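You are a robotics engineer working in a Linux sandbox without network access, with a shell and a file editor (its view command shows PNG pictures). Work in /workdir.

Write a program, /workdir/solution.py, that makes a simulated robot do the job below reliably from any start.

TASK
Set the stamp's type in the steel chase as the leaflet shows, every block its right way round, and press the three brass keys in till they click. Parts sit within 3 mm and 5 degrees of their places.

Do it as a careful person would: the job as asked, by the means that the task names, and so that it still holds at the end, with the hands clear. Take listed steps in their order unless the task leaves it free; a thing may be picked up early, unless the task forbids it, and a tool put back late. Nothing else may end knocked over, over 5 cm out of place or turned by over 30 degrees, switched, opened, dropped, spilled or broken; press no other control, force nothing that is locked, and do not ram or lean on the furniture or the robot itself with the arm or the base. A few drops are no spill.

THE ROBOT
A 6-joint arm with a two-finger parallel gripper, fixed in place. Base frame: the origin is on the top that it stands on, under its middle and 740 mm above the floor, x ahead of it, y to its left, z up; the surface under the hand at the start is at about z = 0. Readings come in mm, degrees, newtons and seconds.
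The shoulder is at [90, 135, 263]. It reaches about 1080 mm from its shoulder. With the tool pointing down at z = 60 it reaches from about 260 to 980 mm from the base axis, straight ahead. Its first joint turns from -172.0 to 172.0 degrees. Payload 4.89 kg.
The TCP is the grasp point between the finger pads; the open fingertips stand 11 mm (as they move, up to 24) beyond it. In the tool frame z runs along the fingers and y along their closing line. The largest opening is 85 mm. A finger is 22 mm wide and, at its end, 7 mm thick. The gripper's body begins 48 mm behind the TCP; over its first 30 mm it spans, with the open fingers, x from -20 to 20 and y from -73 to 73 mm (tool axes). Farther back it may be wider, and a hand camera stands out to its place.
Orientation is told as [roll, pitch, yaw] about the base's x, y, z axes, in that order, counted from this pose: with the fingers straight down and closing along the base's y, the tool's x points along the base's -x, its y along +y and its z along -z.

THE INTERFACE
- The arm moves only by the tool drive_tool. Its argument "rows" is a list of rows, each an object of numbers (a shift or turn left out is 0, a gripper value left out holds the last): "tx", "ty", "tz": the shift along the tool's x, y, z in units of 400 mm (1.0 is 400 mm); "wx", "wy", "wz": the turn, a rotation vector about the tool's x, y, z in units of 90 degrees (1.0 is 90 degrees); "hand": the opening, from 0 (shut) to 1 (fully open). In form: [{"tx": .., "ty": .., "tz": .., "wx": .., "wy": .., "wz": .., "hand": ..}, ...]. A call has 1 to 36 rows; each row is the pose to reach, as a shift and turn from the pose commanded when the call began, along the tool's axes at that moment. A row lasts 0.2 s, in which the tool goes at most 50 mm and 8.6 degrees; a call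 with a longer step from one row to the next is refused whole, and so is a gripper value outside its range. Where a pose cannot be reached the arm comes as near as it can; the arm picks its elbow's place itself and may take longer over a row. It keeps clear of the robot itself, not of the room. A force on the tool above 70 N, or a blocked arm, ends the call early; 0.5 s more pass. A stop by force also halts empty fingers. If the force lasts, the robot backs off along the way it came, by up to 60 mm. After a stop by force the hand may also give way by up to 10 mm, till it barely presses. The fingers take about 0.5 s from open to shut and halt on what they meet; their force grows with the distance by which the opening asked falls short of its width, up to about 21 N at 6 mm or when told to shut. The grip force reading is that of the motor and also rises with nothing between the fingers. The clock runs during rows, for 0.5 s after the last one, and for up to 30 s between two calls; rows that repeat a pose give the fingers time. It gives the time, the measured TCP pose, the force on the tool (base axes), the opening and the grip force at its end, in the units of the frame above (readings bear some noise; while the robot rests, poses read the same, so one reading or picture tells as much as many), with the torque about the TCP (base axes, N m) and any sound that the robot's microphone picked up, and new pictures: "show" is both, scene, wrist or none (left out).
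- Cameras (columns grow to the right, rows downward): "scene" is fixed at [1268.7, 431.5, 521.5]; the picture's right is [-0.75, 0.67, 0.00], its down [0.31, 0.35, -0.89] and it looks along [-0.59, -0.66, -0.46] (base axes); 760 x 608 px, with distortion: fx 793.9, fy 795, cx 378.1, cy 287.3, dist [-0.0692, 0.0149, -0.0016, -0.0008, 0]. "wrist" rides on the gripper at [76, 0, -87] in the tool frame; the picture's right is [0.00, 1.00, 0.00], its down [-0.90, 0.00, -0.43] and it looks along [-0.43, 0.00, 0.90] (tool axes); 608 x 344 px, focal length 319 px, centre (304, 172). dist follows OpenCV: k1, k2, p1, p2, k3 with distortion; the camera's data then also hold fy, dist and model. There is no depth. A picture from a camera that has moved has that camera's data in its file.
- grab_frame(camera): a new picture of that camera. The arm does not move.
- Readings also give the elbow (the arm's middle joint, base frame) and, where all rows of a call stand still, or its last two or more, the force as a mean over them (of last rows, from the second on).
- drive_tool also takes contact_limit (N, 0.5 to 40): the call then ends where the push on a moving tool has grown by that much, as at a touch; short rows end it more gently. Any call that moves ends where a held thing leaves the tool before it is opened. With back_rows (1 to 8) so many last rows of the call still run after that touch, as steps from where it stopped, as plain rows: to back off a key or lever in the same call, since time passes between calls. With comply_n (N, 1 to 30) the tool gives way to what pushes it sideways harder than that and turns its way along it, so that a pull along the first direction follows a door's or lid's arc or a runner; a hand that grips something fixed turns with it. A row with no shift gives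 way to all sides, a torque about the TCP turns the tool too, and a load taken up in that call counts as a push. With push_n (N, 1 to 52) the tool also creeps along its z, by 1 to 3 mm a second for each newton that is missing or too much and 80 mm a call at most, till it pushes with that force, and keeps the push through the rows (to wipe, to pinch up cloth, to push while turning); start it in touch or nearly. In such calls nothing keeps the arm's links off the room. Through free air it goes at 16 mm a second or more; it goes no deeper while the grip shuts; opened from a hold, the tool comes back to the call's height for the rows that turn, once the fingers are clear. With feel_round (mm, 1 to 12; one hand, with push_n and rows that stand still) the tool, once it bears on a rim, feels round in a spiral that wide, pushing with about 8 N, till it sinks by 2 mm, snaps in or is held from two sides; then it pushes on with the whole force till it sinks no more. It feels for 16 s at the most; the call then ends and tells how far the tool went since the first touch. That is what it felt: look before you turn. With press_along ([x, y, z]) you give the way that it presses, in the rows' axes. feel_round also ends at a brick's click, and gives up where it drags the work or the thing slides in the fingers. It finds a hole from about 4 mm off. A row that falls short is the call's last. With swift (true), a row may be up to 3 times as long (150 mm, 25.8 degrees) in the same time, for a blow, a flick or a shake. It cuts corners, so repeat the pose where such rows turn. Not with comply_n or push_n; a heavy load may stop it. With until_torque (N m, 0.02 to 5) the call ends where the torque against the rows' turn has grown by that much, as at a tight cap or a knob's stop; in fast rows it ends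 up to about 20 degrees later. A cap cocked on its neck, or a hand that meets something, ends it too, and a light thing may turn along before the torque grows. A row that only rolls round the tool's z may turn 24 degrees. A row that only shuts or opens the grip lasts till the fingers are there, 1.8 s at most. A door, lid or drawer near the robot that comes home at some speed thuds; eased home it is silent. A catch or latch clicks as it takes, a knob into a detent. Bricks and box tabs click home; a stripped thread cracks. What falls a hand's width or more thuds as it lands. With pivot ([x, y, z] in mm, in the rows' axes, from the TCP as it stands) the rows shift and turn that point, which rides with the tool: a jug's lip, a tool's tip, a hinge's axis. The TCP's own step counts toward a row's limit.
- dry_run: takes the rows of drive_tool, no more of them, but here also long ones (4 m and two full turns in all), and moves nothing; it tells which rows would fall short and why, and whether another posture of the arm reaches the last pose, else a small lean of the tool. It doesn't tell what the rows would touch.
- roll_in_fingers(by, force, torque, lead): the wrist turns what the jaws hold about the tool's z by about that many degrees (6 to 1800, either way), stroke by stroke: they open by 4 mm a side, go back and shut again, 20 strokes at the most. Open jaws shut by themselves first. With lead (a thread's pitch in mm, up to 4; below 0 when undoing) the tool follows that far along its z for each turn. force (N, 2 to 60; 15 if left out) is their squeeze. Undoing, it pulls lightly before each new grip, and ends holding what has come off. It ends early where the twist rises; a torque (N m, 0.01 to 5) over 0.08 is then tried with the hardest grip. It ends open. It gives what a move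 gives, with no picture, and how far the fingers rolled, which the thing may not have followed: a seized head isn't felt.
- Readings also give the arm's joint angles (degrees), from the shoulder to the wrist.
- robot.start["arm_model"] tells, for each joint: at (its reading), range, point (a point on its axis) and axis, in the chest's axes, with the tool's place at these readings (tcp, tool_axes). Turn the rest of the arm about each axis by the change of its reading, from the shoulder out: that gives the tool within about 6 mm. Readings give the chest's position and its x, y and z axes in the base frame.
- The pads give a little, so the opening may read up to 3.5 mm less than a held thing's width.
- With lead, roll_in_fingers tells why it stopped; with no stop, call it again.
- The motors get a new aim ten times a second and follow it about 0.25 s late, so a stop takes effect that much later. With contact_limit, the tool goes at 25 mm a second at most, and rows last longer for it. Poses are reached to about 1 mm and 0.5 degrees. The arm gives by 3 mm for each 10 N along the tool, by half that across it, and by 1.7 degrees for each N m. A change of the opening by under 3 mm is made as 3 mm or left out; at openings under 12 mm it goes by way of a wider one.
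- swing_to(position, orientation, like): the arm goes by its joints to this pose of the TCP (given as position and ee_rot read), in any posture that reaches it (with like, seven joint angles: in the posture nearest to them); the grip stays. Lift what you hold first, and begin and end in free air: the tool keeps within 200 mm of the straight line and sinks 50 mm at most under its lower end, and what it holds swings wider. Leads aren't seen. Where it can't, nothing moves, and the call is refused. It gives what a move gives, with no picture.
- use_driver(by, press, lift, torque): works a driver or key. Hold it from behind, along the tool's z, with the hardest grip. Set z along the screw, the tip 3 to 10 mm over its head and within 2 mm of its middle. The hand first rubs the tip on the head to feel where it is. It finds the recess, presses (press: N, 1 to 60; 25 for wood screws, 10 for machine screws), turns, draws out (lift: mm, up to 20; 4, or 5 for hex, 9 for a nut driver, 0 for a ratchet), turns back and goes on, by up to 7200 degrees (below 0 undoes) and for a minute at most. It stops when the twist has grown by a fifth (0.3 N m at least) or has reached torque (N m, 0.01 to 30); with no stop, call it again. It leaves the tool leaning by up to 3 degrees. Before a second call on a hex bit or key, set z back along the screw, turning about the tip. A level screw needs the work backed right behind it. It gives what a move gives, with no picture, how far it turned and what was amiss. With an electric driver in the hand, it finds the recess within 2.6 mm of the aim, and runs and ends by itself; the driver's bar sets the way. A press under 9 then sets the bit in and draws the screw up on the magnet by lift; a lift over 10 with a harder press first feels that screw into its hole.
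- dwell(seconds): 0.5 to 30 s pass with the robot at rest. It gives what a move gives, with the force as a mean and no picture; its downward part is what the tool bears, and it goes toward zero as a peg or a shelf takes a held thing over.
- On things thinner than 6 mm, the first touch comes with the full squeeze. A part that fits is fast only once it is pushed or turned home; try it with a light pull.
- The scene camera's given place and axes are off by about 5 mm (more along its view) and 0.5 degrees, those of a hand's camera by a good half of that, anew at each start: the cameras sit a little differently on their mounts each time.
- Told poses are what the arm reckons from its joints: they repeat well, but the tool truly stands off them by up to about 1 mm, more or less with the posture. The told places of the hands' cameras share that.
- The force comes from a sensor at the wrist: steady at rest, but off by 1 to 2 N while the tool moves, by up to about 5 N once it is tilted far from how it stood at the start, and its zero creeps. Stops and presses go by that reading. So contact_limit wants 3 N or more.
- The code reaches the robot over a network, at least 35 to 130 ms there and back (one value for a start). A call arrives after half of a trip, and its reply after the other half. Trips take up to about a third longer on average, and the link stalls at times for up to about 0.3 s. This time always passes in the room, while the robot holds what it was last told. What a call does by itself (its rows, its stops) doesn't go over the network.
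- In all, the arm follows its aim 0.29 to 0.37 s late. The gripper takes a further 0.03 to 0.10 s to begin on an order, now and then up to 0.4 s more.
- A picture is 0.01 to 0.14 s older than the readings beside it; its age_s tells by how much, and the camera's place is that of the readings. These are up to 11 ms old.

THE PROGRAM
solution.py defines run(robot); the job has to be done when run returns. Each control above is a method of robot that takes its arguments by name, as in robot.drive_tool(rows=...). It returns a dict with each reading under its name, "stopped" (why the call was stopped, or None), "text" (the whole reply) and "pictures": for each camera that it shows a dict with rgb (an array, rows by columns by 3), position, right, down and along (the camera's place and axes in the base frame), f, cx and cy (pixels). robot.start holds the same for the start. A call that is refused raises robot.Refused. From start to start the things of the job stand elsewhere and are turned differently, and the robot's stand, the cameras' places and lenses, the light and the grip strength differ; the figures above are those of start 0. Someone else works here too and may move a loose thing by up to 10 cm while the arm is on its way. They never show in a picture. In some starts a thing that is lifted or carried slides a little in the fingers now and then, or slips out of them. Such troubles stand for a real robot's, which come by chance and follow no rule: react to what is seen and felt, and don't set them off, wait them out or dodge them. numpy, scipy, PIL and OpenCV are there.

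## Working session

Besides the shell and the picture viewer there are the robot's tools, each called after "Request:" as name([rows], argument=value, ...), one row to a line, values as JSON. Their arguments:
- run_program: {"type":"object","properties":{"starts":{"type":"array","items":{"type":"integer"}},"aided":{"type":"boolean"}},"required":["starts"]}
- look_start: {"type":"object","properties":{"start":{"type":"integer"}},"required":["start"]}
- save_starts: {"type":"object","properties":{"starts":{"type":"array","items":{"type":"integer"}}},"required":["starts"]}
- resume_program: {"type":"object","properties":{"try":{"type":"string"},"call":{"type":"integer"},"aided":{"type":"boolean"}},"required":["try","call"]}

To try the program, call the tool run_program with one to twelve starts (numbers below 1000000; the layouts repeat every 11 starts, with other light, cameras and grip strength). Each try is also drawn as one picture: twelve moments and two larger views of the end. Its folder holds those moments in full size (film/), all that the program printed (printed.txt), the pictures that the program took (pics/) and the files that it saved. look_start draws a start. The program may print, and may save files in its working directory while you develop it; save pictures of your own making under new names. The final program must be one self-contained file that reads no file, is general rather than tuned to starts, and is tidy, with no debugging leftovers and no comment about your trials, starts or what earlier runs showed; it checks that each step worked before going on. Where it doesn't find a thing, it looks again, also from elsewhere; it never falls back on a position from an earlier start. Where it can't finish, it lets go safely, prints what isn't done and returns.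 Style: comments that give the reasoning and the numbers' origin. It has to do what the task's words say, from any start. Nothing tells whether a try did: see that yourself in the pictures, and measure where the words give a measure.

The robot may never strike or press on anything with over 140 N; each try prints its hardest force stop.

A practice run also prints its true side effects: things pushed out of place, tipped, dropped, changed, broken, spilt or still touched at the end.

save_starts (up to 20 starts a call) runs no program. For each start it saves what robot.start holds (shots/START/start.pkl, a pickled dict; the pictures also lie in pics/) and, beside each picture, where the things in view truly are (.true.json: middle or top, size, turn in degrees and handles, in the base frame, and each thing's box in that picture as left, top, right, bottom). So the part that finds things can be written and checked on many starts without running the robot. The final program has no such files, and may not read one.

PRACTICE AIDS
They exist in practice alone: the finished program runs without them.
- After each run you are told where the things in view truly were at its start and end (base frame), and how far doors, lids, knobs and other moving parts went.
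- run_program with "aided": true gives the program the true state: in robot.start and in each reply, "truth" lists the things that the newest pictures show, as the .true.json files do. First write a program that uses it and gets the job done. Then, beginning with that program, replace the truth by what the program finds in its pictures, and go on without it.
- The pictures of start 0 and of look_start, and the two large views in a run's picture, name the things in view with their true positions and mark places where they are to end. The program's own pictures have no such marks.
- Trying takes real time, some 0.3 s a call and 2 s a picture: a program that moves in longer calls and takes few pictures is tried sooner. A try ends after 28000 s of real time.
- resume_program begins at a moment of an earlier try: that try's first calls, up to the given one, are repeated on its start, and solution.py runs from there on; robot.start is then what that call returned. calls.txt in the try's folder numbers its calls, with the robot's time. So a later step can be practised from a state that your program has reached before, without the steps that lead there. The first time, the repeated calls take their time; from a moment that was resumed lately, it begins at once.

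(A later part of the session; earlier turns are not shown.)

```bash
cd /workdir && cat src/55_faces.py src/60_world.py src/70_survey.py
```

```text
# ---------------------------------------------------------------- a part's face
def with_mirror(half, axis=0):
    """A whole outline from one half of it."""
    half = np.array(half, float)
    return np.concatenate([half, half[::-1] * ((-1, 1), (1, -1))[axis]])


# Outlines (and holes) of the glyphs as they look from above in the chase, that is,
# mirrored.  They are traced from close pictures, in mm from the middle of the face.
GLYPHS = {
    "H": [with_mirror([(4.4, 1.7), (4.4, 9.2), (8.3, 9.2), (8.3, -9.2), (4.4, -9.2), (4.4, -1.7)])],
    "A": [with_mirror([(2.1, 9.2), (8.4, -9.2), (4.3, -9.2), (3.2, -6.1)]), with_mirror([(0, 2), (1.9, -3)])],
    "N": [np.array([(-7.8, -9.2), (-7.8, 9.2), (-3.9, 9.2), (-3.9, -2.2), (3.7, 9.2),
                    (7.8, 9.2), (7.8, -9.2), (3.9, -9.2), (3.9, 2.2), (-3.7, -9.2)])],
    "D": [with_mirror([(7.3, 9.2), (0.5, 9.2), (-3.5, 7.8), (-6.3, 4.3), (-7.2, 0)], 1),
          with_mirror([(3.4, 5.8), (0.3, 5.6), (-2.4, 3.2), (-3.4, 0)], 1)],
    "M": [with_mirror([(0, 1.2), (5.8, 9.2), (10.3, 9.2), (10.3, -9.2), (6.5, -9.2), (6.5, 3), (0, -6.2)])],
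    "E": [with_mirror([(5.6, 9.2), (-5.6, 9.2), (-5.6, 5.8), (1.9, 5.8), (1.9, 1.7), (-4.7, 1.7)], 1)],
    "star": [with_mirror([(0, 9.5), (2.3, 3.1), (9, 2.9), (3.7, -1.3), (5.6, -7.7), (0, -3.9)])],
    "moon": [with_mirror([(7, 0), (6.3, 3.3), (4, 6.3), (0.5, 8.1), (-3, 8.1), (-6.2, 6.6),
                          (-2.7, 5.8), (0.3, 3.5), (1.6, 0)], 1)],
    "heart": [with_mirror([(0, 4.8), (1.6, 6.7), (4.2, 7.4), (7.2, 6), (8.2, 3), (7, -0.2), (3, -3.8), (0, -7.4)])],
    "tree": [with_mirror([(0, 9.2), (5.3, 0.8), (3, 0.8), (7.8, -6.2), (1.7, -6.2), (1.7, -9.2)])],
}
# A glyph's colour against its wood, as the logarithm of the ratio in red, green and blue.
INK = {"star": (0.05, -0.45, -0.8), "moon": (-1.0, -0.5, 0.15), "heart": (-0.1, -0.9, -0.7),
       "tree": (-0.85, -0.15, -0.35)}
LETTER_INK = (-1.1, -1.0, -0.7)
ALIKE_TURNED = ("H", "N", "key")    # the same after half a turn
FACE_CELL = 0.25


def glyph_mask(outlines):
    mask = np.zeros((161, 161), np.uint8)
    cv2.fillPoly(mask, [np.round((o / FACE_CELL + 80) * 16).astype(np.int32) for o in outlines], 1, shift=4)
    return blur(mask, 0.4 / FACE_CELL)


GLYPH_MASKS = {kind: glyph_mask(outlines) for kind, outlines in GLYPHS.items()}


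def size_of(kind):
    return np.array([WIDTH[kind], LENGTH, KEY_BODY if kind == "key" else BODY])


class Part(Box):
    """A block or key: the Box of its body, with z out of its face.  While `sure` is
    false, the face has not been read, and kind and axes are only the likeliest ones."""

    def __init__(self, kind, pose, sure):
        super().__init__(pose, size_of(kind))
        self.kind, self.sure = kind, sure

    def hull(self):
        raised = KEY_RIBS if self.kind == "key" else RELIEF
        return Box(self.pose @ frame((0, 0, raised / 2)), self.size + raised * EZ)

    @property
    def upright(self):
        return self.pose[2, 2] > np.cos(np.radians(6))


def face_points(view, box, half, cover):
    """Log colours on a raster over the box's +z face; the eye in that face's frame;
    which points are in sight; and how much the picture is worth, by the face's size in it."""
    face = box.pose @ frame((0, 0, box.size[2] / 2))
    sheet = Sheet(face, *half, 0.4)
    rgb, seen = view.colours(sheet.points)
    seen &= ~hidden_by(cover, view.eye, sheet.points)
    eye = carry(inverse(face), view.eye)
    worth = ramp(unit(eye)[2], 0.12, 0.8) * seen.mean() ** 2 * min(1.5, 160 / np.linalg.norm(eye))
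    return np.log(rgb + 8), sheet.local[..., :2], eye, seen, worth


def glyph_matches(view, box, cover):
    """For each glyph, the share of the pattern on the box's +z face that it explains."""
    colours, points, eye, seen, worth = face_points(view, box, box.size[:2] / 2 - 1.2, cover)
    if worth < 0.02:
        return np.zeros(len(GLYPHS)), 0.0
    colours, points = colours[seen], points[seen]
    # Shading across the face is taken out, as a plane, from picture and model alike.
    plane = np.linalg.qr(np.c_[points, np.ones(len(points))])[0]
    colours = colours - plane @ (plane.T @ colours)
    # The raised glyph hides the wood behind it: follow the line of sight through its height.
    sight = np.stack([points + (eye[:2] - points) * height / eye[2] for height in np.linspace(0.3, RELIEF, 3)])
    matches = []
    for kind, mask in GLYPH_MASKS.items():
        model = sample(mask, sight / FACE_CELL + 80).max(0)
        model = np.outer(model - plane @ (plane.T @ model), INK.get(kind, LETTER_INK))
        gain = np.clip(np.sum(model * colours) / (np.sum(model ** 2) + 1e-6), 0.25, 1.5)
        explained = np.sum(colours ** 2) - np.sum((colours - gain * model) ** 2)
        matches.append(max(explained, 0) / (np.sum(colours ** 2) + colours.size * 0.03 ** 2))
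    return np.array(matches), worth


def rib_match(view, box, cover):
    """The share of the pattern on the box's +z face that repeats at the ribs' pitch.
    Ribs show as dark or bright lines or as rows of glints, so both the brightness
    and its unrest are tried."""
    colours, points, _, seen, worth = face_points(view, box, (4.8, 9.0), cover)
    if worth < 0.02 or not seen.all():
        return np.zeros(1), 0.0
    light = colours[..., :2].mean(-1)
    light -= ndimage.gaussian_filter1d(light, 2.2 / 0.4, axis=0)
    wave = np.exp(2j * np.pi * points[:, 0, 1] / RIB_PITCH)
    shares = []
    for pattern in (light, np.abs(light - np.median(light, axis=0))):
        profile = pattern.mean(1) - pattern.mean()
        power = sum(2 * abs(np.mean(profile * wave ** n)) ** 2 for n in (1, 2))
        shares.append(power / (profile.var() + 0.004 ** 2))
    return np.array([max(shares)]), worth


def is_brass(views, box):
    """By this measure wood stays under 0.25 in any light, and brass over 0.45."""
    inside = carry(box.pose, grid(*[np.linspace(-6, 6, 5)] * 3))
    rgb = np.concatenate([colours[seen] for colours, seen in (view.colours(inside) for view in views)])
    return len(rgb) > 0 and np.median(yellowness(rgb) + 0.3 * warmth(rgb)) > 0.35


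def read_part(views, box, cover):
    """The Part that a cuboid is: every kind is tried on every face, each way round,
    for its pattern and its size.  A face that no picture shows is given a middling
    match, so that it wins if all the others are blank.  Also gives the winner's score."""
    kinds, match = (["key"], rib_match) if is_brass(views, box) else (list(GLYPHS), glyph_matches)
    ranking = []
    for way in CUBE_TURNS:
        turned = Box(box.pose @ frame(axes=way), np.abs(way.T) @ box.size)
        matches, worths = map(np.array, zip(*[match(view, turned, cover) for view in views]))
        likeness = (worths @ matches + 0.1 * 0.3) / (worths.sum() + 0.1)
        # Sizes are measured to about 0.6 mm across and 1.2 mm in height.
        error = 0.6 + 0.6 * np.abs(turned.pose[2, :3])
        for kind, like in zip(kinds, likeness):
            misfit = np.sum(np.minimum(((turned.size - size_of(kind)) / error) ** 2, 25))
            ranking.append((like - 0.025 * misfit, like, kind, turned.pose))
    ranking.sort(key=lambda entry: -entry[0])
    score, like, kind, pose = ranking[0]
    twin = pose @ frame(axes=turn(EZ, 180 * (kind in ALIKE_TURNED)))
    rival = next(entry[0] for entry in ranking[1:] if entry[2] != kind or not np.allclose(entry[3], twin))
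    return Part(kind, pose, like > 0.45 and score - rival > 0.1), score


def rest_on(box, floors):
    """A cuboid that lies flat, set level and drawn down to the floor under it:
    its lower edges are lost in shade or chamfer.  None if it leans."""
    up = np.argmax(np.abs(box.pose[2, :3]))
    axis = box.pose[:3, up] * np.sign(box.pose[2, up])
    top, bottom = box.middle[2] + box.size[up] / 2, box.middle[2] - box.size[up] / 2
    floor = min(floors, key=lambda level: abs(bottom - 1 - level) + 10 * (top - level < 14.5))
    if angle_between(axis, EZ) > 7 or abs(bottom - 1 - floor) > 6:
        return None
    size = box.size.copy()
    size[up] = top - floor
    axes = turn(unit(np.cross(axis, EZ)), angle_between(axis, EZ)) @ box.pose[:3, :3]
    return Box(frame((*box.middle[:2], (top + floor) / 2), axes), size)


def refit(part, views, cover, shift, spin, reaches, axes=np.eye(3)):
    """The part, its size kept, fitted to the pictures; and the share of edges borne out."""
    spread = np.maximum([*shift, *spin, 0, 0, 0], 1e-3)
    box, support = fit_cuboid(views, part, spread, reaches, cover, axes)
    return Part(part.kind, box.pose, part.sure), support


def measure_part(views, near, floors, cover):
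    """The Part near a place, or None if the pictures don't agree on one."""
    best, top = None, 0.0
    for _, box in search_cuboid(views, near, floors, cover)[:4]:
        box = fit_cuboid(views, box, [3, 3, 3, 6, 6, 6, 3, 3, 3], (3, 2, 1.5, 1.5), cover)[0]
        flat = rest_on(box, floors)
        part, merit = read_part(views, flat or box, cover)
        tilt = 0 if flat else 5
        part, support = refit(part, views, cover, (2, 2, 1), (tilt, tilt, 5), (2, 1.5, 1.5))
        # Each picture has to bear it out, or it was moved between them.  Parts give 0.6 to 0.9.
        least = min(refit(part, [view], cover, (0.3,) * 3, (0.3,) * 3, (1.5,))[1]
                    for view in views if view.shows(view.project(part.middle)) or view is views[-1])
        clash = any(other.distance(part.middle) < 4 for other in cover[1:])
        if support > 0.55 and least > 0.4 and not clash and support + 0.5 * merit > top:
            best, top = part, support + 0.5 * merit
            best.stats = (support, least, merit)
    return best


def shows_face(view, part, cover):
    """Whether the picture shows the part's face just where it is thought to be."""
    if part.kind == "key":
        return is_brass([view], part)
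    return glyph_matches(view, part, cover)[0][list(GLYPHS).index(part.kind)] > 0.4


# ---------------------------------------------------------------- what is in the way
# The robot's own foot plate and the post on it, measured on pictures.
ROBOT_STAND = (Box(frame((10, -43, 85)), (286, 350, 42)), Box(frame((-89, -172, 600)), (100, 100, 1000)))
ROBOT_BODY = ROBOT_STAND + (Box(frame(SHOULDER * (1, 1, 0.65)), (150, 150, 340)),)     # with the arm's base
CLUTTER_HEIGHT = 60.0       # taken for all that is not bare wood: a cloth, a tray, the unseen
LINK_RADIUS = 62.0          # of the joint housings, with a margin
PARTS_LAYER = 34.0          # a part on a board; the hand travels above this, as parts get moved unseen
TALLEST = 300.0             # the leaflet's top stands at 268; above this the air is free


def hand_spheres(gap, load=None):
    """The hand as spheres (x, y, z, radius) in the tool frame, measured on scene pictures.
    The fingers are given to size, the rest with 5 mm to spare."""
    inner, tip = gap / 2, fingertip(gap)
    finger = np.concatenate([
        grid(np.linspace(-11, 11, 7), (inner, inner + 3.5, inner + 7), (tip, tip - 4), (0,)),
        grid((-11, 11), (inner, inner + 7), tip - np.array([9, 14, 20, 28, 36]), (0,)),
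        grid((-8, 0, 8), (inner + 13,), tip - np.array([7, 14, 22, 30]), (0,)),
        [(0, inner + 20, tip - 52, 20), (0, inner, tip - 58, 24), (0, 40 + 0.2 * gap, -48, 21),
         (0, 52 + 0.08 * gap, -72, 21)]])
    camera = [(x, y, z, 6) for x, z in ((64, -98), (75, -116), (98, -101), (88, -80)) for y in (-14, 14)]
    body = [(81, 0, -98, 20), (52, 0, -117, 14), (-43, 0, -103, 23), (0, 0, -75, 28), (0, 0, -110, 46),
            (0, 0, -145, 44), (0, 0, -180, 50), (0, 0, -215, 48)]
    held = np.zeros((0, 4)) if load is None else np.c_[load.corners(), np.zeros(8)]
    return np.concatenate([finger, finger * (1, -1, 1, 1), camera, body, held,
                           grid((-55, -31), (-18, 18), (-122, -84), (6,))])


def from_segment(points, a, b):
    share = np.clip(dot(points - a, b - a) / dot(b - a, b - a), 0, 1)
    return np.linalg.norm(points - a - share[..., None] * (b - a), axis=-1)


class World:
    """The things on the table, as far as they are known."""

    def __init__(self):
        self.chase = None       # pose
        self.leaflet = None     # Box
        self.boards = []        # Boxes
        self.parts = []         # the loose Parts
        self.placed = {}        # (row, index in the row) -> Part in the chase
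        self.sheet = None       # raster of the table, with the signed distance to clutter
        self.room = None
        self.wood_limits = None

    @property
    def table(self):
        return 0.0 if self.chase is None else self.chase[2, 3]

    @property
    def chase_box(self):
        return Box(self.chase @ frame((0, 0, CHASE[2] / 2)), CHASE)

    def wooden(self, rgb):
        """Wood and brass: warmer than steel and paper, but not as red as a mark or a print."""
        return (warmth(rgb) > self.wood_limits[0]) & (redness(rgb) < self.wood_limits[1])

    def seat(self, place):
        """The pose in the chase for a place (row, index); the key comes last in its row."""
        row, index = place
        kinds = ROWS[row] + ("key",)
        size = size_of(kinds[index])
        x = SLOT_X[1] - sum(WIDTH[kind] for kind in kinds[:index]) - size[0] / 2
        return self.chase @ frame((x, SLOT_Y[row], SLOT_FLOOR + size[2] / 2))

    def move_chase(self, pose):
        for part in self.placed.values():
            part.pose = pose @ inverse(self.chase) @ part.pose
        self.chase = pose

    def floors(self, near):
        """The levels on which a part near that place may rest."""
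        levels = [] if any(board.covers(near, -25) for board in self.boards) else [0.0]
        if len(self.boards) < 2 or any(board.covers(near, 25) for board in self.boards):
            levels.append(BOARD[2])
        if self.chase_box.covers(near, 15):
            levels += [SLOT_FLOOR, CHASE[2], SLOT_FLOOR + BODY + RELIEF]
        return self.table + np.array(levels)

    def cover(self, without=()):
        """What may hide a part's edges."""
        return [self.chase_box] + [part.hull() for part in self.all_parts() if part not in without]

    def furniture(self):
        return [*ROBOT_STAND] + ([self.leaflet] if self.leaflet else [])

    def all_parts(self):
        return self.parts + list(self.placed.values())

    def distance(self, points, without=(), layer=0.0):
        """From points to the nearest thing, or to a layer on the table.
        Till the table is mapped, all low air counts as full."""
        height = points[..., 2] - self.table
        if self.room is None:
            return height - TALLEST
        beside = sample(self.room, self.sheet.pixels(points))
        nearest = np.minimum(height - layer, np.maximum(beside, height - CLUTTER_HEIGHT))
        low, high = points.reshape(-1, 3).min(0) - 70, points.reshape(-1, 3).max(0) + 70
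        for box in self.furniture() + self.boards + self.cover(without):
            corners = box.corners()
            if np.all(corners.max(0) > low) and np.all(corners.min(0) < high):
                nearest = np.minimum(nearest, box.distance(points))
        return nearest

    def clearance(self, poses, gap, without=(), load=None, layer=0.0):
        """Least distance from arm, hand and `load` (a Box in the tool frame) to anything,
        for each of a stack of tool poses."""
        spheres = hand_spheres(gap, load)
        elbow, cuff, knuckle, centre = arm_at(joints_for(poses))[1]
        links = np.stack([cuff + share * (elbow - cuff) for share in (1, 0.75, 0.5, 0.3, 0.15, 0)]
                         + [(cuff + knuckle) / 2, knuckle, (knuckle + centre) / 2, centre], 1)
        hand = carry(poses, spheres[:, :3])
        room = np.concatenate([self.distance(hand, without, layer), links[..., 2] - self.table - CLUTTER_HEIGHT / 2], 1)
        for box in self.furniture():
            room[:, len(spheres):] = np.minimum(room[:, len(spheres):], box.distance(links))
        # The arm's own base column, and its upper arm, which runs beside the forearm.
        points, side = np.concatenate([hand, links], 1), (knuckle - cuff)[:, None]
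        own = np.minimum(from_segment(points, SHOULDER * (1, 1, 0), SHOULDER + 30 * EZ) - 82,
                         from_segment(points, SHOULDER + side, elbow[:, None] + side) - 62)
        own[:, len(spheres):len(spheres) + 6] = from_segment(links[:, :6], SHOULDER * (1, 1, 0), SHOULDER + 30 * EZ) - 82
        return (np.minimum(room, own) - np.r_[spheres[:, 3], [LINK_RADIUS] * links.shape[1]]).min(1)

    def raised(self, pose, gap, load=None):
        """The pose, lifted till hand and load are 16 mm above the parts."""
        spheres = hand_spheres(gap, load)
        lowest = np.min(carry(pose, spheres[:, :3])[:, 2] - spheres[:, 3])
        return frame((0, 0, max(0.0, self.table + PARTS_LAYER + 16 - lowest))) @ pose

    def route(self, start, goal, gap, load=None):
        """Rows from start to goal.  They run by the joints, so that none passes its range;
        on the way the hand is lifted, and if need be led aside, by as little as keeps it clear."""
        first, last = joints_for(start), joints_for(goal)
        ends = self.clearance(np.stack([start, goal]), gap, load=load, layer=PARTS_LAYER).min()
        detours = grid((0, 10, -10), (0, 2, 4, 7, 11, 16, 22, 30, 40), (0, 15))
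        detours = detours[np.argsort(np.abs(detours) @ (1.5, 1, 1), kind="stable")]
        for margin, (swing, lift, stretch) in itertools.product((15.0, 4.0), detours):
            # Unfolding the elbow while the shoulder goes forward by half of it moves the hand straight out.
            aside = np.array([swing, stretch / 2 - lift, -stretch, -stretch / 2 - lift, 0, 0])
            stops = np.array([first, first + aside, last + aside, last])
            if np.any(stops[1:3] < JOINT_LOW - 4) or np.any(stops[1:3] > JOINT_HIGH + 2):
                continue
            path = joint_path(stops, 0.3)
            # Close to its two ends the path can be no clearer than they are.
            away = np.minimum(*[np.linalg.norm(path[:, :3, 3] - end[:3, 3], axis=1) for end in (start, goal)])
            need = np.minimum(margin, ends - 2.5 + np.maximum(0.25 * away - 10, 0))
            if np.all(self.clearance(path, gap, load=load, layer=PARTS_LAYER) >= need):
                return list(joint_path(stops, 1.0))
        raise Trouble("no clear way for the arm")

    def viewpoint(self, target, way, distance, start):
        """A tool pose that shows the target from about the direction `way` and that far off.
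        The tool stays upright and turns little where it can; it leans where reach or room demand."""
        leans = [np.eye(3)] + [turn(turn(EZ, side) @ EY, lean) for lean in (12, 25, 38, 50)
                               for side in range(0, 360, 30)]
        axes = (np.array(leans)[:, None] @ turn(EZ, np.arange(0, 360, 15)) @ DOWN).reshape(-1, 1, 3, 3)
        # Where in the picture (tangents right and down; the fingers begin at 0.14 down), and how far.
        spots = grid((-0.4, -0.2, 0, 0.2, 0.4), (-0.28, -0.1, 0.02), (1, 1.2, 1.5, 2))
        rays = unit(np.c_[spots[:, :2], np.ones(len(spots))]) * distance * spots[:, 2:]
        places = target - (axes @ carry(CAMERA, rays)[..., None])[..., 0]
        poses = frame(places, axes).reshape(-1, 4, 4)
        spots = np.tile(spots, (len(axes), 1))
        eyes = (poses @ CAMERA)[:, :3, 3]
        cost = (angle_between(eyes - target, way) + 0.2 * angle_between(poses[:, :3, 2], -EZ)
                + 45 * (spots[:, 2] - 1) + 40 * (spots[:, 0] ** 2 + spots[:, 1] ** 2)
                + 0.06 * np.abs(joints_for(poses)[:, 5] - joints_for(start)[5]))
        order = np.argsort(cost + 1e6 * ~reachable(poses))[:6000]
        tall = [box for box in self.furniture() + [ROBOT_BODY[-1]] if box.distance(target) > 0]
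        for batch in np.array_split(order, 60):
            good = reachable(poses[batch]) & (self.clearance(poses[batch], FULL_OPEN, layer=PARTS_LAYER) > 12)
            for i in batch[good]:
                if not hidden_by(tall, eyes[i], target):
                    return poses[i]
        raise Trouble("no place to look from")


# ---------------------------------------------------------------- mapping the table
def outside_distance(mask, cell):
    """Signed distance of each cell from a mask, in mm."""
    return ((ndimage.distance_transform_edt(~mask) - ndimage.distance_transform_edt(mask)) * cell).astype(np.float32)


def mean_of(values, seen):
    return np.sum(values * seen, 0) / np.maximum(seen.sum(0), 1e-6)


def find_boards(sheet, rgb, seen, wood):
    """The two boards: pale squares of their size, with darker wood round them."""
    pale = mean_of(yellowness(rgb) + 0.12 * np.log(rgb.mean(-1) + 8), seen)
    low, high = np.percentile(pale[wood], (35, 93))
    pale = np.where(wood, ramp(blur(pale, 0.7), 0.7 * low + 0.3 * high, 0.3 * low + 0.7 * high), 0.3)
    half, boards = BOARD[0] / 2, []
    square = [rectangle(-half, half, -half, half)]
    ring = [rectangle(-half, half, half + 2, half + 14) @ turn(EZ, side)[:2, :2] for side in range(0, 360, 90)]

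    def score(yaw):
        return sheet.average(pale, square, yaw, 165) - sheet.average(pale, ring, yaw, 165)

    for _ in range(2):
        _, pose = sheet.best_pose(score, range(0, 90, 5))
        best, pose = sheet.best_pose(score, yaw_of(inverse(sheet.pose) @ pose) + np.arange(-3, 4))
        if best > 0.35:
            boards.append(Box(pose @ frame((0, 0, -BOARD[2] / 2)), BOARD))
            pale[boards[-1].covers(sheet.points, 3)] = 0.3
    return boards


def find_leaflet(views, sheet, paper, wood):
    """The leaflet by its foot, a line with paper behind it and wood before it and at its ends.
    It faces the chase.  Its edges then give it to about 2 mm; the Box allows 4, and takes in the stand."""
    half = LEAFLET[0] / 2
    ends = [rectangle(half + 3, half + 25, 0, 30), rectangle(-half - 25, -half - 3, 0, 30)]

    def score(yaw):
        faces_chase = sheet.local @ turn(EZ, yaw)[:, 1] > CHASE[1] / 2
        return faces_chase * (sheet.average(paper, [rectangle(-half, half, 0, 30)], yaw, 250)
                              + sheet.average(wood, [rectangle(-half, half, -18, 0)], yaw, 250)
                              - 0.3 * sheet.average(paper, ends, yaw, 250))

    _, pose = sheet.best_pose(score, range(-40, 41, 4))
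    best, pose = sheet.best_pose(score, yaw_of(inverse(sheet.pose) @ pose) + np.arange(-3, 3.1, 0.5))
    if best < 1.4:
        raise Trouble("the leaflet is not in sight")
    corners = np.insert(rectangle(-half, half, 0, LEAFLET[1]), 1, 0, axis=1)
    edges = np.concatenate([split(a, b, 14, 0.03) for a, b in zip(corners, np.roll(corners, -1, 0))])

    def card(x):
        return pose @ flat_frame(x[0], x[1], LEAFLET_FOOT, x[2]) @ frame(axes=turn(EX, -LEAFLET_LEAN))

    x, _ = fit_edges(views, lambda x, view: (edges, np.ones(len(edges)), np.zeros(len(edges))),
                     lambda x, view, points: view.project(carry(card(x), points)),
                     np.zeros(3), (15, 8, 3), (12, 8, 5, 3, 2))
    return Box(card(x) @ frame((0, 72, LEAFLET[1] / 2)), (LEAFLET[0] + 8, 152, LEAFLET[1] + 8))


def map_table(world, views):
    """Boards, leaflet and clutter from pictures taken high above the table.  What stands
    up hides different ground in each, so a cell is free if any of them shows wood there."""
    sheet = Sheet(world.chase, 660, 480, 3.0)
    rgb, seen = map(np.array, zip(*[view.colours(sheet.points) for view in views]))
    rgb = np.array([blur(colours, 0.7) for colours in rgb])
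    on_chase = world.chase_box.covers(sheet.points, -10)
    near = world.chase_box.covers(sheet.points, 160) & ~on_chase
    grey, brown = np.median(warmth(rgb)[seen & on_chase]), np.median(warmth(rgb)[seen & near])
    world.wood_limits = 0.4 * grey + 0.6 * brown, np.median(redness(rgb)[seen & near]) + 0.3
    wood = np.any(seen & world.wooden(rgb), 0)
    tint = mean_of(yellowness(rgb), seen)
    paper = seen.any(0) & ~wood & (np.abs(tint - np.median(tint[on_chase])) < 0.12)
    world.leaflet = find_leaflet(views, sheet, paper, wood)
    top = Sheet(world.chase @ frame((0, 0, BOARD[2])), 660, 480, 3.0)
    world.boards = find_boards(top, *map(np.array, zip(*[view.colours(top.points) for view in views])), wood)
    # Chase and leaflet have their own Boxes.  The blur drops glyphs and joins up a printed cloth.
    other = ~wood & ~world.chase_box.covers(sheet.points, 12) & (world.leaflet.distance(sheet.points) > 10)
    core = ndimage.binary_closing(blur(other, 5.0) > 0.4, iterations=8, border_value=1)
    clutter = core | ndimage.binary_dilation(core, iterations=5) & other
    world.sheet, world.room = sheet, outside_distance(clutter, sheet.cell) - 6


def part_hints(world, views):
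    """Places where an unknown part may lie, best first: there the pictures show edges
    in more than one direction, while grain, board edges and shadows run in one only."""
    sheet = Sheet(world.chase @ frame((0, 0, 16)), 600, 420, 2.0)
    known = [part.hull() for part in world.all_parts()]
    top = Box(world.chase @ frame((0, 0, CHASE[2])), (CHASE[0] - 6, CHASE[1] - 6, 0))
    total, weights = 0.0, 1e-3
    for view in views:
        pixels = view.project(sheet.points)
        seen = view.shows(pixels) & ~hidden_by(world.furniture(), view.eye, sheet.points)
        patch = sample(view.contrast, pixels)
        gx, gy = [ndimage.gaussian_filter(patch, (0.7, 0.7, 0), order=order) for order in ((0, 1, 0), (1, 0, 0))]
        xx, xy, yy = dot(gx, gx), dot(gx, gy), dot(gy, gy)
        # Every clear edge counts alike, and one under 0.06 per cell hardly at all.
        gain = (xx + yy) / ((xx + yy) ** 2 + 0.06 ** 4)
        # The chase's own edges are left out, but not those of wood or brass that lies on it.
        rgb = sample(view.rgb, pixels).astype(np.float32)
        stray = world.wooden(rgb) & (sample(view.outlines([top]), pixels) > 0)
        stray = ndimage.binary_dilation(ndimage.binary_opening(stray, iterations=2), iterations=5)
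        bare = stray | (sample(view.outlines([world.chase_box]), pixels) == 0)
        gain *= ndimage.binary_erosion(seen & bare & (sample(view.outlines(known), pixels) == 0), iterations=2)
        xx, xy, yy = [blur(term * gain, 4.0) for term in (xx, xy, yy)]
        weight = blur(seen, 5.0) ** 4 * (400 / np.linalg.norm(sheet.points - view.eye, axis=-1)) ** 4
        total = total + weight * ((xx + yy) / 2 - np.hypot((xx - yy) / 2, xy))
        weights = weights + weight
    score = blur(total / weights * ramp(sample(world.room, world.sheet.pixels(sheet.points)), -8, 8), 3.5)
    peaks = (score == ndimage.maximum_filter(score, 17)) & (score > 0.06)
    return list(sheet.points[peaks][np.argsort(-score[peaks])])
```

```bash
cd /workdir && cat src/75_plan.py src/80_scout.py
```

```text
# ---------------------------------------------------------------- planning grasps
PAD_HALF = 11.0         # half a finger's width
STAND_OFF = 45.0        # from here, back along the fingers, the camera has the part in full view
MARGIN = 1.3            # poses are reached to about 1 mm
PLAYS = (10.0, 5.0)     # by how much the fingers open wider than the part: roomy, then tight


class Move:
    """A way to take a part: the tool's pose, the part's width between the fingers, their
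    opening before and after, and the pose where the part is to go if not into the chase."""

    def __init__(self, part, tool, width, opening, goal=None):
        self.part, self.tool, self.width, self.opening, self.goal = part, tool, width, opening, goal


def room_at(world, part, tools, width, opening, stand_off=STAND_OFF):
    """Clearance for each tool pose: shut, open, and on the ways in and out."""
    stops = [(tools, opening), (tools, width)]
    stops += [(tools @ frame((0, 0, -back * stand_off)), opening) for back in (0.27, 0.55, 1)]
    stops += [(frame((0, 0, up)) @ tools, opening) for up in (12, 25, 50)]
    room = np.full(len(tools), np.inf)
    for poses, gap in stops:
        room[~reachable(poses)] = -1
        live = room > 0
        if live.any():
            room[live] = np.minimum(room[live], world.clearance(poses[live], gap, [part]))
    return room


def setting_move(world, part, place):
    """The grasp that sets an upright part: from above, across its length, so that the fingers
    come down beside the slot.  They hold its top 7.5 mm, since the slot takes 11 of its 21,
    and stay 1.5 mm behind the side that is to meet its neighbour."""
    if not (part.upright and part.sure):
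        return None
    spots = grid(part.size[0] / 2 - PAD_HALF - np.array([1.5, 4.5]), [0],
                 [part.size[2] / 2 - 7.5 + fingertip(LENGTH)])
    grips = frame(spots[:, None], turn(EZ, (0, 180)) @ DOWN).reshape(-1, 4, 4)
    grips = grips[room_at(world, part, world.seat(place) @ grips, LENGTH, LENGTH + 6, 25) > 0.5]
    options = []
    for play, half_turn in itertools.product(PLAYS, (0, 180) if part.kind in ALIKE_TURNED else (0,)):
        turned = Part(part.kind, part.pose @ frame(axes=turn(EZ, half_turn)), True)
        for grip, room in zip(grips, room_at(world, part, turned.pose @ grips, LENGTH, LENGTH + play)):
            wrist = joints_for(np.stack([turned.pose, world.seat(place)]) @ grip)[:, 5]
            if room > MARGIN:
                cost = -min(room, 4) - 0.4 * play - 0.3 * grip[0, 3] + 0.003 * np.ptp(wrist)
                options.append((cost, turned.pose, Move(part, turned.pose @ grip, LENGTH, LENGTH + play)))
    if not options:
        return None
    _, part.pose, move = min(options, key=lambda option: option[0])
    return move


def lean_cost(tools):
    """Leaning far brings the hand's body close to the table."""
    return (angle_between(tools[:, :3, 2], -EZ) / 32) ** 4


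def all_grasps(world, part, play):
    """Every grasp across a level axis of the part that the surroundings allow, at all leans
    and with the pads anywhere on it, as rows (tool pose, width, cost)."""
    hull, found = part.hull(), []
    slopes = np.abs(hull.pose[2, :3])
    for axis, sign in itertools.product(np.flatnonzero(slopes < slopes.min() + 0.15), (1, -1)):
        y, width = sign * hull.pose[:3, axis], hull.size[axis]
        z = turn(y, np.arange(-60, 61, 5)) @ unit(y * y[2] - EZ)
        axes = np.stack([np.cross(y, z), np.broadcast_to(y, z.shape), z], -1)
        tips = grid(np.arange(-14, 15, 2), [0], np.arange(-9, 6, 1.5))
        tools = (frame(hull.middle, axes)[:, None] @ frame(tips - fingertip(width) * EZ)).reshape(-1, 4, 4)
        # The part's side as points 2 mm apart: how much of it do the pads cover, and how evenly?
        side = carry(hull.pose, grid(*[[0] if i == axis else np.arange(1 - n / 2, n / 2, 2)
                                       for i, n in enumerate(hull.size)]))
        local = carry(inverse(tools), side)
        under = (np.abs(local[..., 0]) < PAD_HALF) & (local[..., 2] < fingertip(width))
        area = 4.0 * under.sum(1)
        off_middle = np.abs(dot(local[..., 0], under)) / np.maximum(under.sum(1), 1)
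        keep = (area > 60) & reachable(tools)
        room = room_at(world, part, tools[keep], width, width + play)
        cost = (2500 / area[keep] + off_middle[keep] + 12 / np.clip(room, 1, 4) + 15 * (axis == 2)
                + lean_cost(tools[keep]))
        found += [(tool, width, c) for tool, c in zip(tools[keep][room > MARGIN], cost[room > MARGIN])]
    return found


def free_spots(world, part, count=5):
    """Places on the bare table to put a part down: roomy, near, and at a handy reach."""
    points = world.sheet.points[::6, ::6].reshape(-1, 3)
    room = world.room[::6, ::6].ravel()
    for box in world.furniture() + world.boards + world.cover([part]):
        room = np.minimum(room, box.distance(points + 5 * EZ))
    cost = (0.3 * np.linalg.norm(points - part.middle, axis=1) + 0.2 * np.linalg.norm(points - world.chase[:3, 3], axis=1)
            + 0.5 * np.abs(np.linalg.norm(points, axis=1) - 620) + 3 * np.maximum(120 - room, 0))
    points, spots = points[room > 45][np.argsort(cost[room > 45])], []
    while len(points) and len(spots) < count:
        spots.append(points[0])
        points = points[np.linalg.norm(points - points[0], axis=1) > 70]
    return spots


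# The six ways to rest, each with the quarter turns that are then still needed.
RESTS = [(np.eye(3), 0), (turn(EX, 180), 2)] + [(turn(axis, 90), 1) for axis in (EX, -EX, EY, -EY)]


def staging_move(world, part, place=None):
    """A move that puts the part on a free spot, as nearly face up as one grasp can turn it.
    Taken with the hand leaning one way and put down leaning the other, it makes a quarter turn.
    With `place`, it is to stand so that it can be set there next."""
    hull, spots = part.hull(), free_spots(world, part)
    raised = inverse(part.pose) @ hull.pose
    for play in PLAYS:
        grasps, options = all_grasps(world, part, play), []
        if not grasps:
            continue
        tools, widths, costs = map(np.array, zip(*grasps))
        grips = inverse(part.pose) @ tools
        for axes, turns_left in RESTS:
            lowest = carry(frame(axes=axes) @ raised, CORNERS * hull.size)[:, 2].min()
            rest = frame(-lowest * EZ, axes)
            down = rest @ grips
            for width in np.unique(widths):
                spheres = hand_spheres(width)
                room = np.min(carry(down, spheres[:, :3])[..., 2] - spheres[:, 3], axis=1)
                cost = 100 * turns_left + costs + 12 / np.clip(room, 1, 4) + lean_cost(down)
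                good = np.flatnonzero((widths == width) & (room > MARGIN) & (np.abs(down[:, 2, 1]) < 0.05))
                options += [(cost[i], i, rest) for i in good[np.argsort(cost[good])][:60:6]]
        for _, i, rest in sorted(options, key=lambda option: option[0]):
            for spot in spots:
                goals = frame(spot, turn(EZ, np.arange(0, 360, 15))) @ rest
                room = room_at(world, part, goals @ grips[i], widths[i], widths[i] + play, 25)
                swing = np.abs(joints_for(goals @ grips[i]) - joints_for(tools[i])) @ (0, 1, 1, 1, 1, 0.5)
                for goal in goals[np.argsort(swing)][room[np.argsort(swing)] > MARGIN][:4]:
                    if place is None or goal[2, 2] < 0.9 or can_be_set(world, part, goal, place):
                        return Move(part, tools[i], widths[i], widths[i] + play, goal)
    return None


def can_be_set(world, part, pose, place):
    """Whether the part, if it stood at that pose, could be set in its place."""
    before = part.pose, part.sure
    part.pose, part.sure = pose, True
    move = setting_move(world, part, place)
    part.pose, part.sure = before
    return move is not None


# ---------------------------------------------------------------- looking
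ALL_KINDS = [kind for row in ROWS for kind in row + ("key",)]


class Scout:
    """Moves the hand through free air, and keeps the World up to date from its pictures."""

    def __init__(self, arm, world):
        self.arm, self.world, self.mount = arm, world, Mount()

    def view(self):
        return View(self.arm.reply["pictures"]["wrist"], self.mount, self.arm.gap)

    def rise(self, load=None):
        """Straight up, out from between the parts."""
        arm = self.arm
        arm.aim = arm.pose
        above = self.world.raised(arm.aim, arm.gap, load)
        if above[2, 3] > arm.aim[2, 3] + 4:
            arm.line(above, step=15)

    def travel(self, goal, opening, load=None, show=None):
        """To a pose above the parts.  Two still rows at the end let the arm come to rest,
        as it follows 0.35 s late and a picture may be 0.14 s old."""
        arm = self.arm
        self.rise(load)
        rows = self.world.route(arm.aim, goal, max(arm.gap, opening), load)
        stop = arm.drive(rows + rows[-1:] * 2, opening, show)
        if stop:
            raise Trouble(f"a move ended early ({stop[:60]})")

    def look_at(self, target, way, distance):
        self.travel(self.world.viewpoint(target, way, distance, self.arm.pose), FULL_OPEN, show="wrist")
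        return self.view()

    def looks(self, shots):
        """A picture for each (target, way, distance) that the arm can get to."""
        views = []
        for shot in shots:
            try:
                views.append(self.look_at(*shot))
            except Trouble:
                continue
        return views

    def round_about(self, target, bearings):
        """Bearings counted from the side that faces the robot, in the order that spares the wrist."""
        bearings = bearing_of(-target) + np.array(bearings)
        side = dot(np.cross(-target, self.arm.pose[:3, 0]), EZ)
        return bearings[::-1] if side > 0 else bearings

    # ------------------------------------------------------------ the table
    def find_chase(self, hints):
        """Look at each hint, then all round the robot, till the chase's edges are found."""
        sweep = [radius * slant(bearing, 90) for radius in (550, 850) for bearing in (0, -40, -80, -120, 120, 80, 40)]
        for hint in list(hints) + sweep:
            for view in self.looks([(hint, EZ, 420)]):
                pose = spot_chase(view, hint)
                if pose is None:
                    continue
                if np.linalg.norm((pose[:3, 3] - hint)[:2]) > 70:
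                    view = self.look_at(pose[:3, 3], EZ, 420)
                    pose = spot_chase(view, pose[:3, 3])
                if pose is not None:
                    pose, _, support = fit_chase([view], pose, (5, 3, 2, 1.5))
                    if support > 0.4:
                        pose[2, 3] = self.world.table
                        self.world.move_chase(pose)
                        return view
        raise Trouble("the chase was not found")

    def survey(self, distance):
        """Pictures from above till each spot within the parts' range round the chase is in two of them."""
        world = self.world
        spots = carry(world.chase, grid(np.arange(-480, 481, 30), np.arange(-300, 301, 30), [0]))
        spots = spots[(ROBOT_STAND[0].distance(spots + 85 * EZ) > 10) & (np.linalg.norm(spots, axis=1) < 1200)]
        wanted, views = np.full(len(spots), 2.0), []
        nearby = np.linalg.norm(spots[:, None] - spots, axis=-1) / distance
        for _ in range(int(14 * (420 / distance) ** 2)):
            gain = (nearby < 0.35) @ np.maximum(wanted, 0)
            if gain.max() < 12:
                break
            best = np.argmax(gain - 0.02 * np.linalg.norm(spots - self.arm.pose[:3, 3], axis=1))
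            wanted[nearby[best] < 0.12] -= 1
            for view in self.looks([(spots[best], EZ, distance)]):
                close = np.linalg.norm(spots - view.eye, axis=1) < 1.5 * distance
                wanted -= close * view.shows(view.project(spots)) * ~hidden_by(ROBOT_BODY, view.eye, spots)
                views.append(view)
        return views

    def calibrate(self, first):
        """The camera's true mount, from the chase seen from four sides, at different slants and distances."""
        world = self.world
        top = carry(world.chase, CHASE[2] * EZ)
        slants, distances = (25, 42, 12, 25), (170, 210, 240, 190)
        bearings = self.round_about(top, (-135, -45, 45, 135))
        views = self.looks([(top, slant(b, s), d) for b, s, d in zip(bearings, slants, distances)])
        pose, error, support = fit_chase(views + [first], world.chase, (12, 9, 6, 4, 3, 2, 1.5, 1.5),
                                         world.cover()[1:], calibrate=True)
        if len(views) < 3 or support < 0.6:
            raise Trouble("the chase's edges don't agree between the pictures")
        self.mount.error = error
        world.move_chase(pose)

    def map_all(self, hints):
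        first = self.find_chase(hints)
        views = self.survey(420) + [first]
        map_table(self.world, views)        # good enough to come lower ...
        self.calibrate(first)
        map_table(self.world, views)        # ... and now to the millimetre
        return views

    # ------------------------------------------------------------ the parts
    def inspect(self, near):
        """The Part near a place, from three close pictures; None if there is none.
        If its face can't be read, it is looked at from lower down, on the sides in question."""
        world = self.world
        near = np.array([*near[:2], world.floors(near).mean() + 12])
        views = self.looks([(near, slant(b, 38), 160) for b in self.round_about(near, (-120, 0, 120))])
        part = measure_part(views, near, world.floors(near), world.cover()) if len(views) > 1 else None
        tried = []
        while part and not part.sure and len(tried) < (2 if part.kind == "key" else 3):
            faces = [sign * part.pose[:3, axis] for axis in (2, 1, 0) for sign in (1, -1)]
            faces = [f for f in faces if f[2] > -0.6 and all(dot(f, t) < 0.9 for t in tried)]
            tried.append(faces[0])
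            way = slant(bearing_of(faces[0]), np.clip(angle_between(faces[0], EZ), 20, 55))
            views += self.looks([(part.middle, way, 130)])
            part = measure_part(views, part.middle, world.floors(near), world.cover()) or part
        if part:
            world.parts.append(part)
        print("inspect", np.round(near), part and (part.kind, part.sure, np.round(part.middle), round(part.pose[2, 2], 2), np.round(part.stats, 2)), len(views))
        return part

    def missing(self):
        """How many parts are not accounted for; an unread block may be any of them."""
        parts = self.world.all_parts()
        keys = sum(part.kind == "key" for part in parts)
        read = [part.kind for part in parts if part.sure]
        blocks = sum(max(ALL_KINDS.count(kind) - read.count(kind), 0) for kind in GLYPHS)
        unread = sum(not part.sure and part.kind != "key" for part in parts)
        return max(len(ROWS) - keys, 0) + max(blocks - unread, 0)

    def follow_hints(self, views, patience=4):
        """Inspect the best hints till all parts are known, or till too many were false.
        The hints are drawn anew after each round, as parts that touch make only one."""
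        failed = []
        while self.missing() and len(failed) < patience:
            hints = [hint for hint in part_hints(self.world, views)
                     if all(np.linalg.norm(hint - place) > 15 for place in failed)][:self.missing()]
            if not hints:
                return
            while hints and self.missing():
                hint = hints.pop(np.argmin(np.linalg.norm(hints - self.arm.pose[:3, 3], axis=1)))
                if not self.inspect(hint):
                    failed.append(hint)

    def search(self, near=None):
        """Find what is missing: round a place first, then over the whole table, ever closer."""
        if near is not None and self.missing():
            near = np.array([*near[:2], self.world.table])
            self.follow_hints(self.looks([(near, slant(b, 20), 300) for b in self.round_about(near, (-90, 90))]), 3)
        for distance in (400, 280):
            if self.missing():
                self.follow_hints(self.survey(distance), 8)
```

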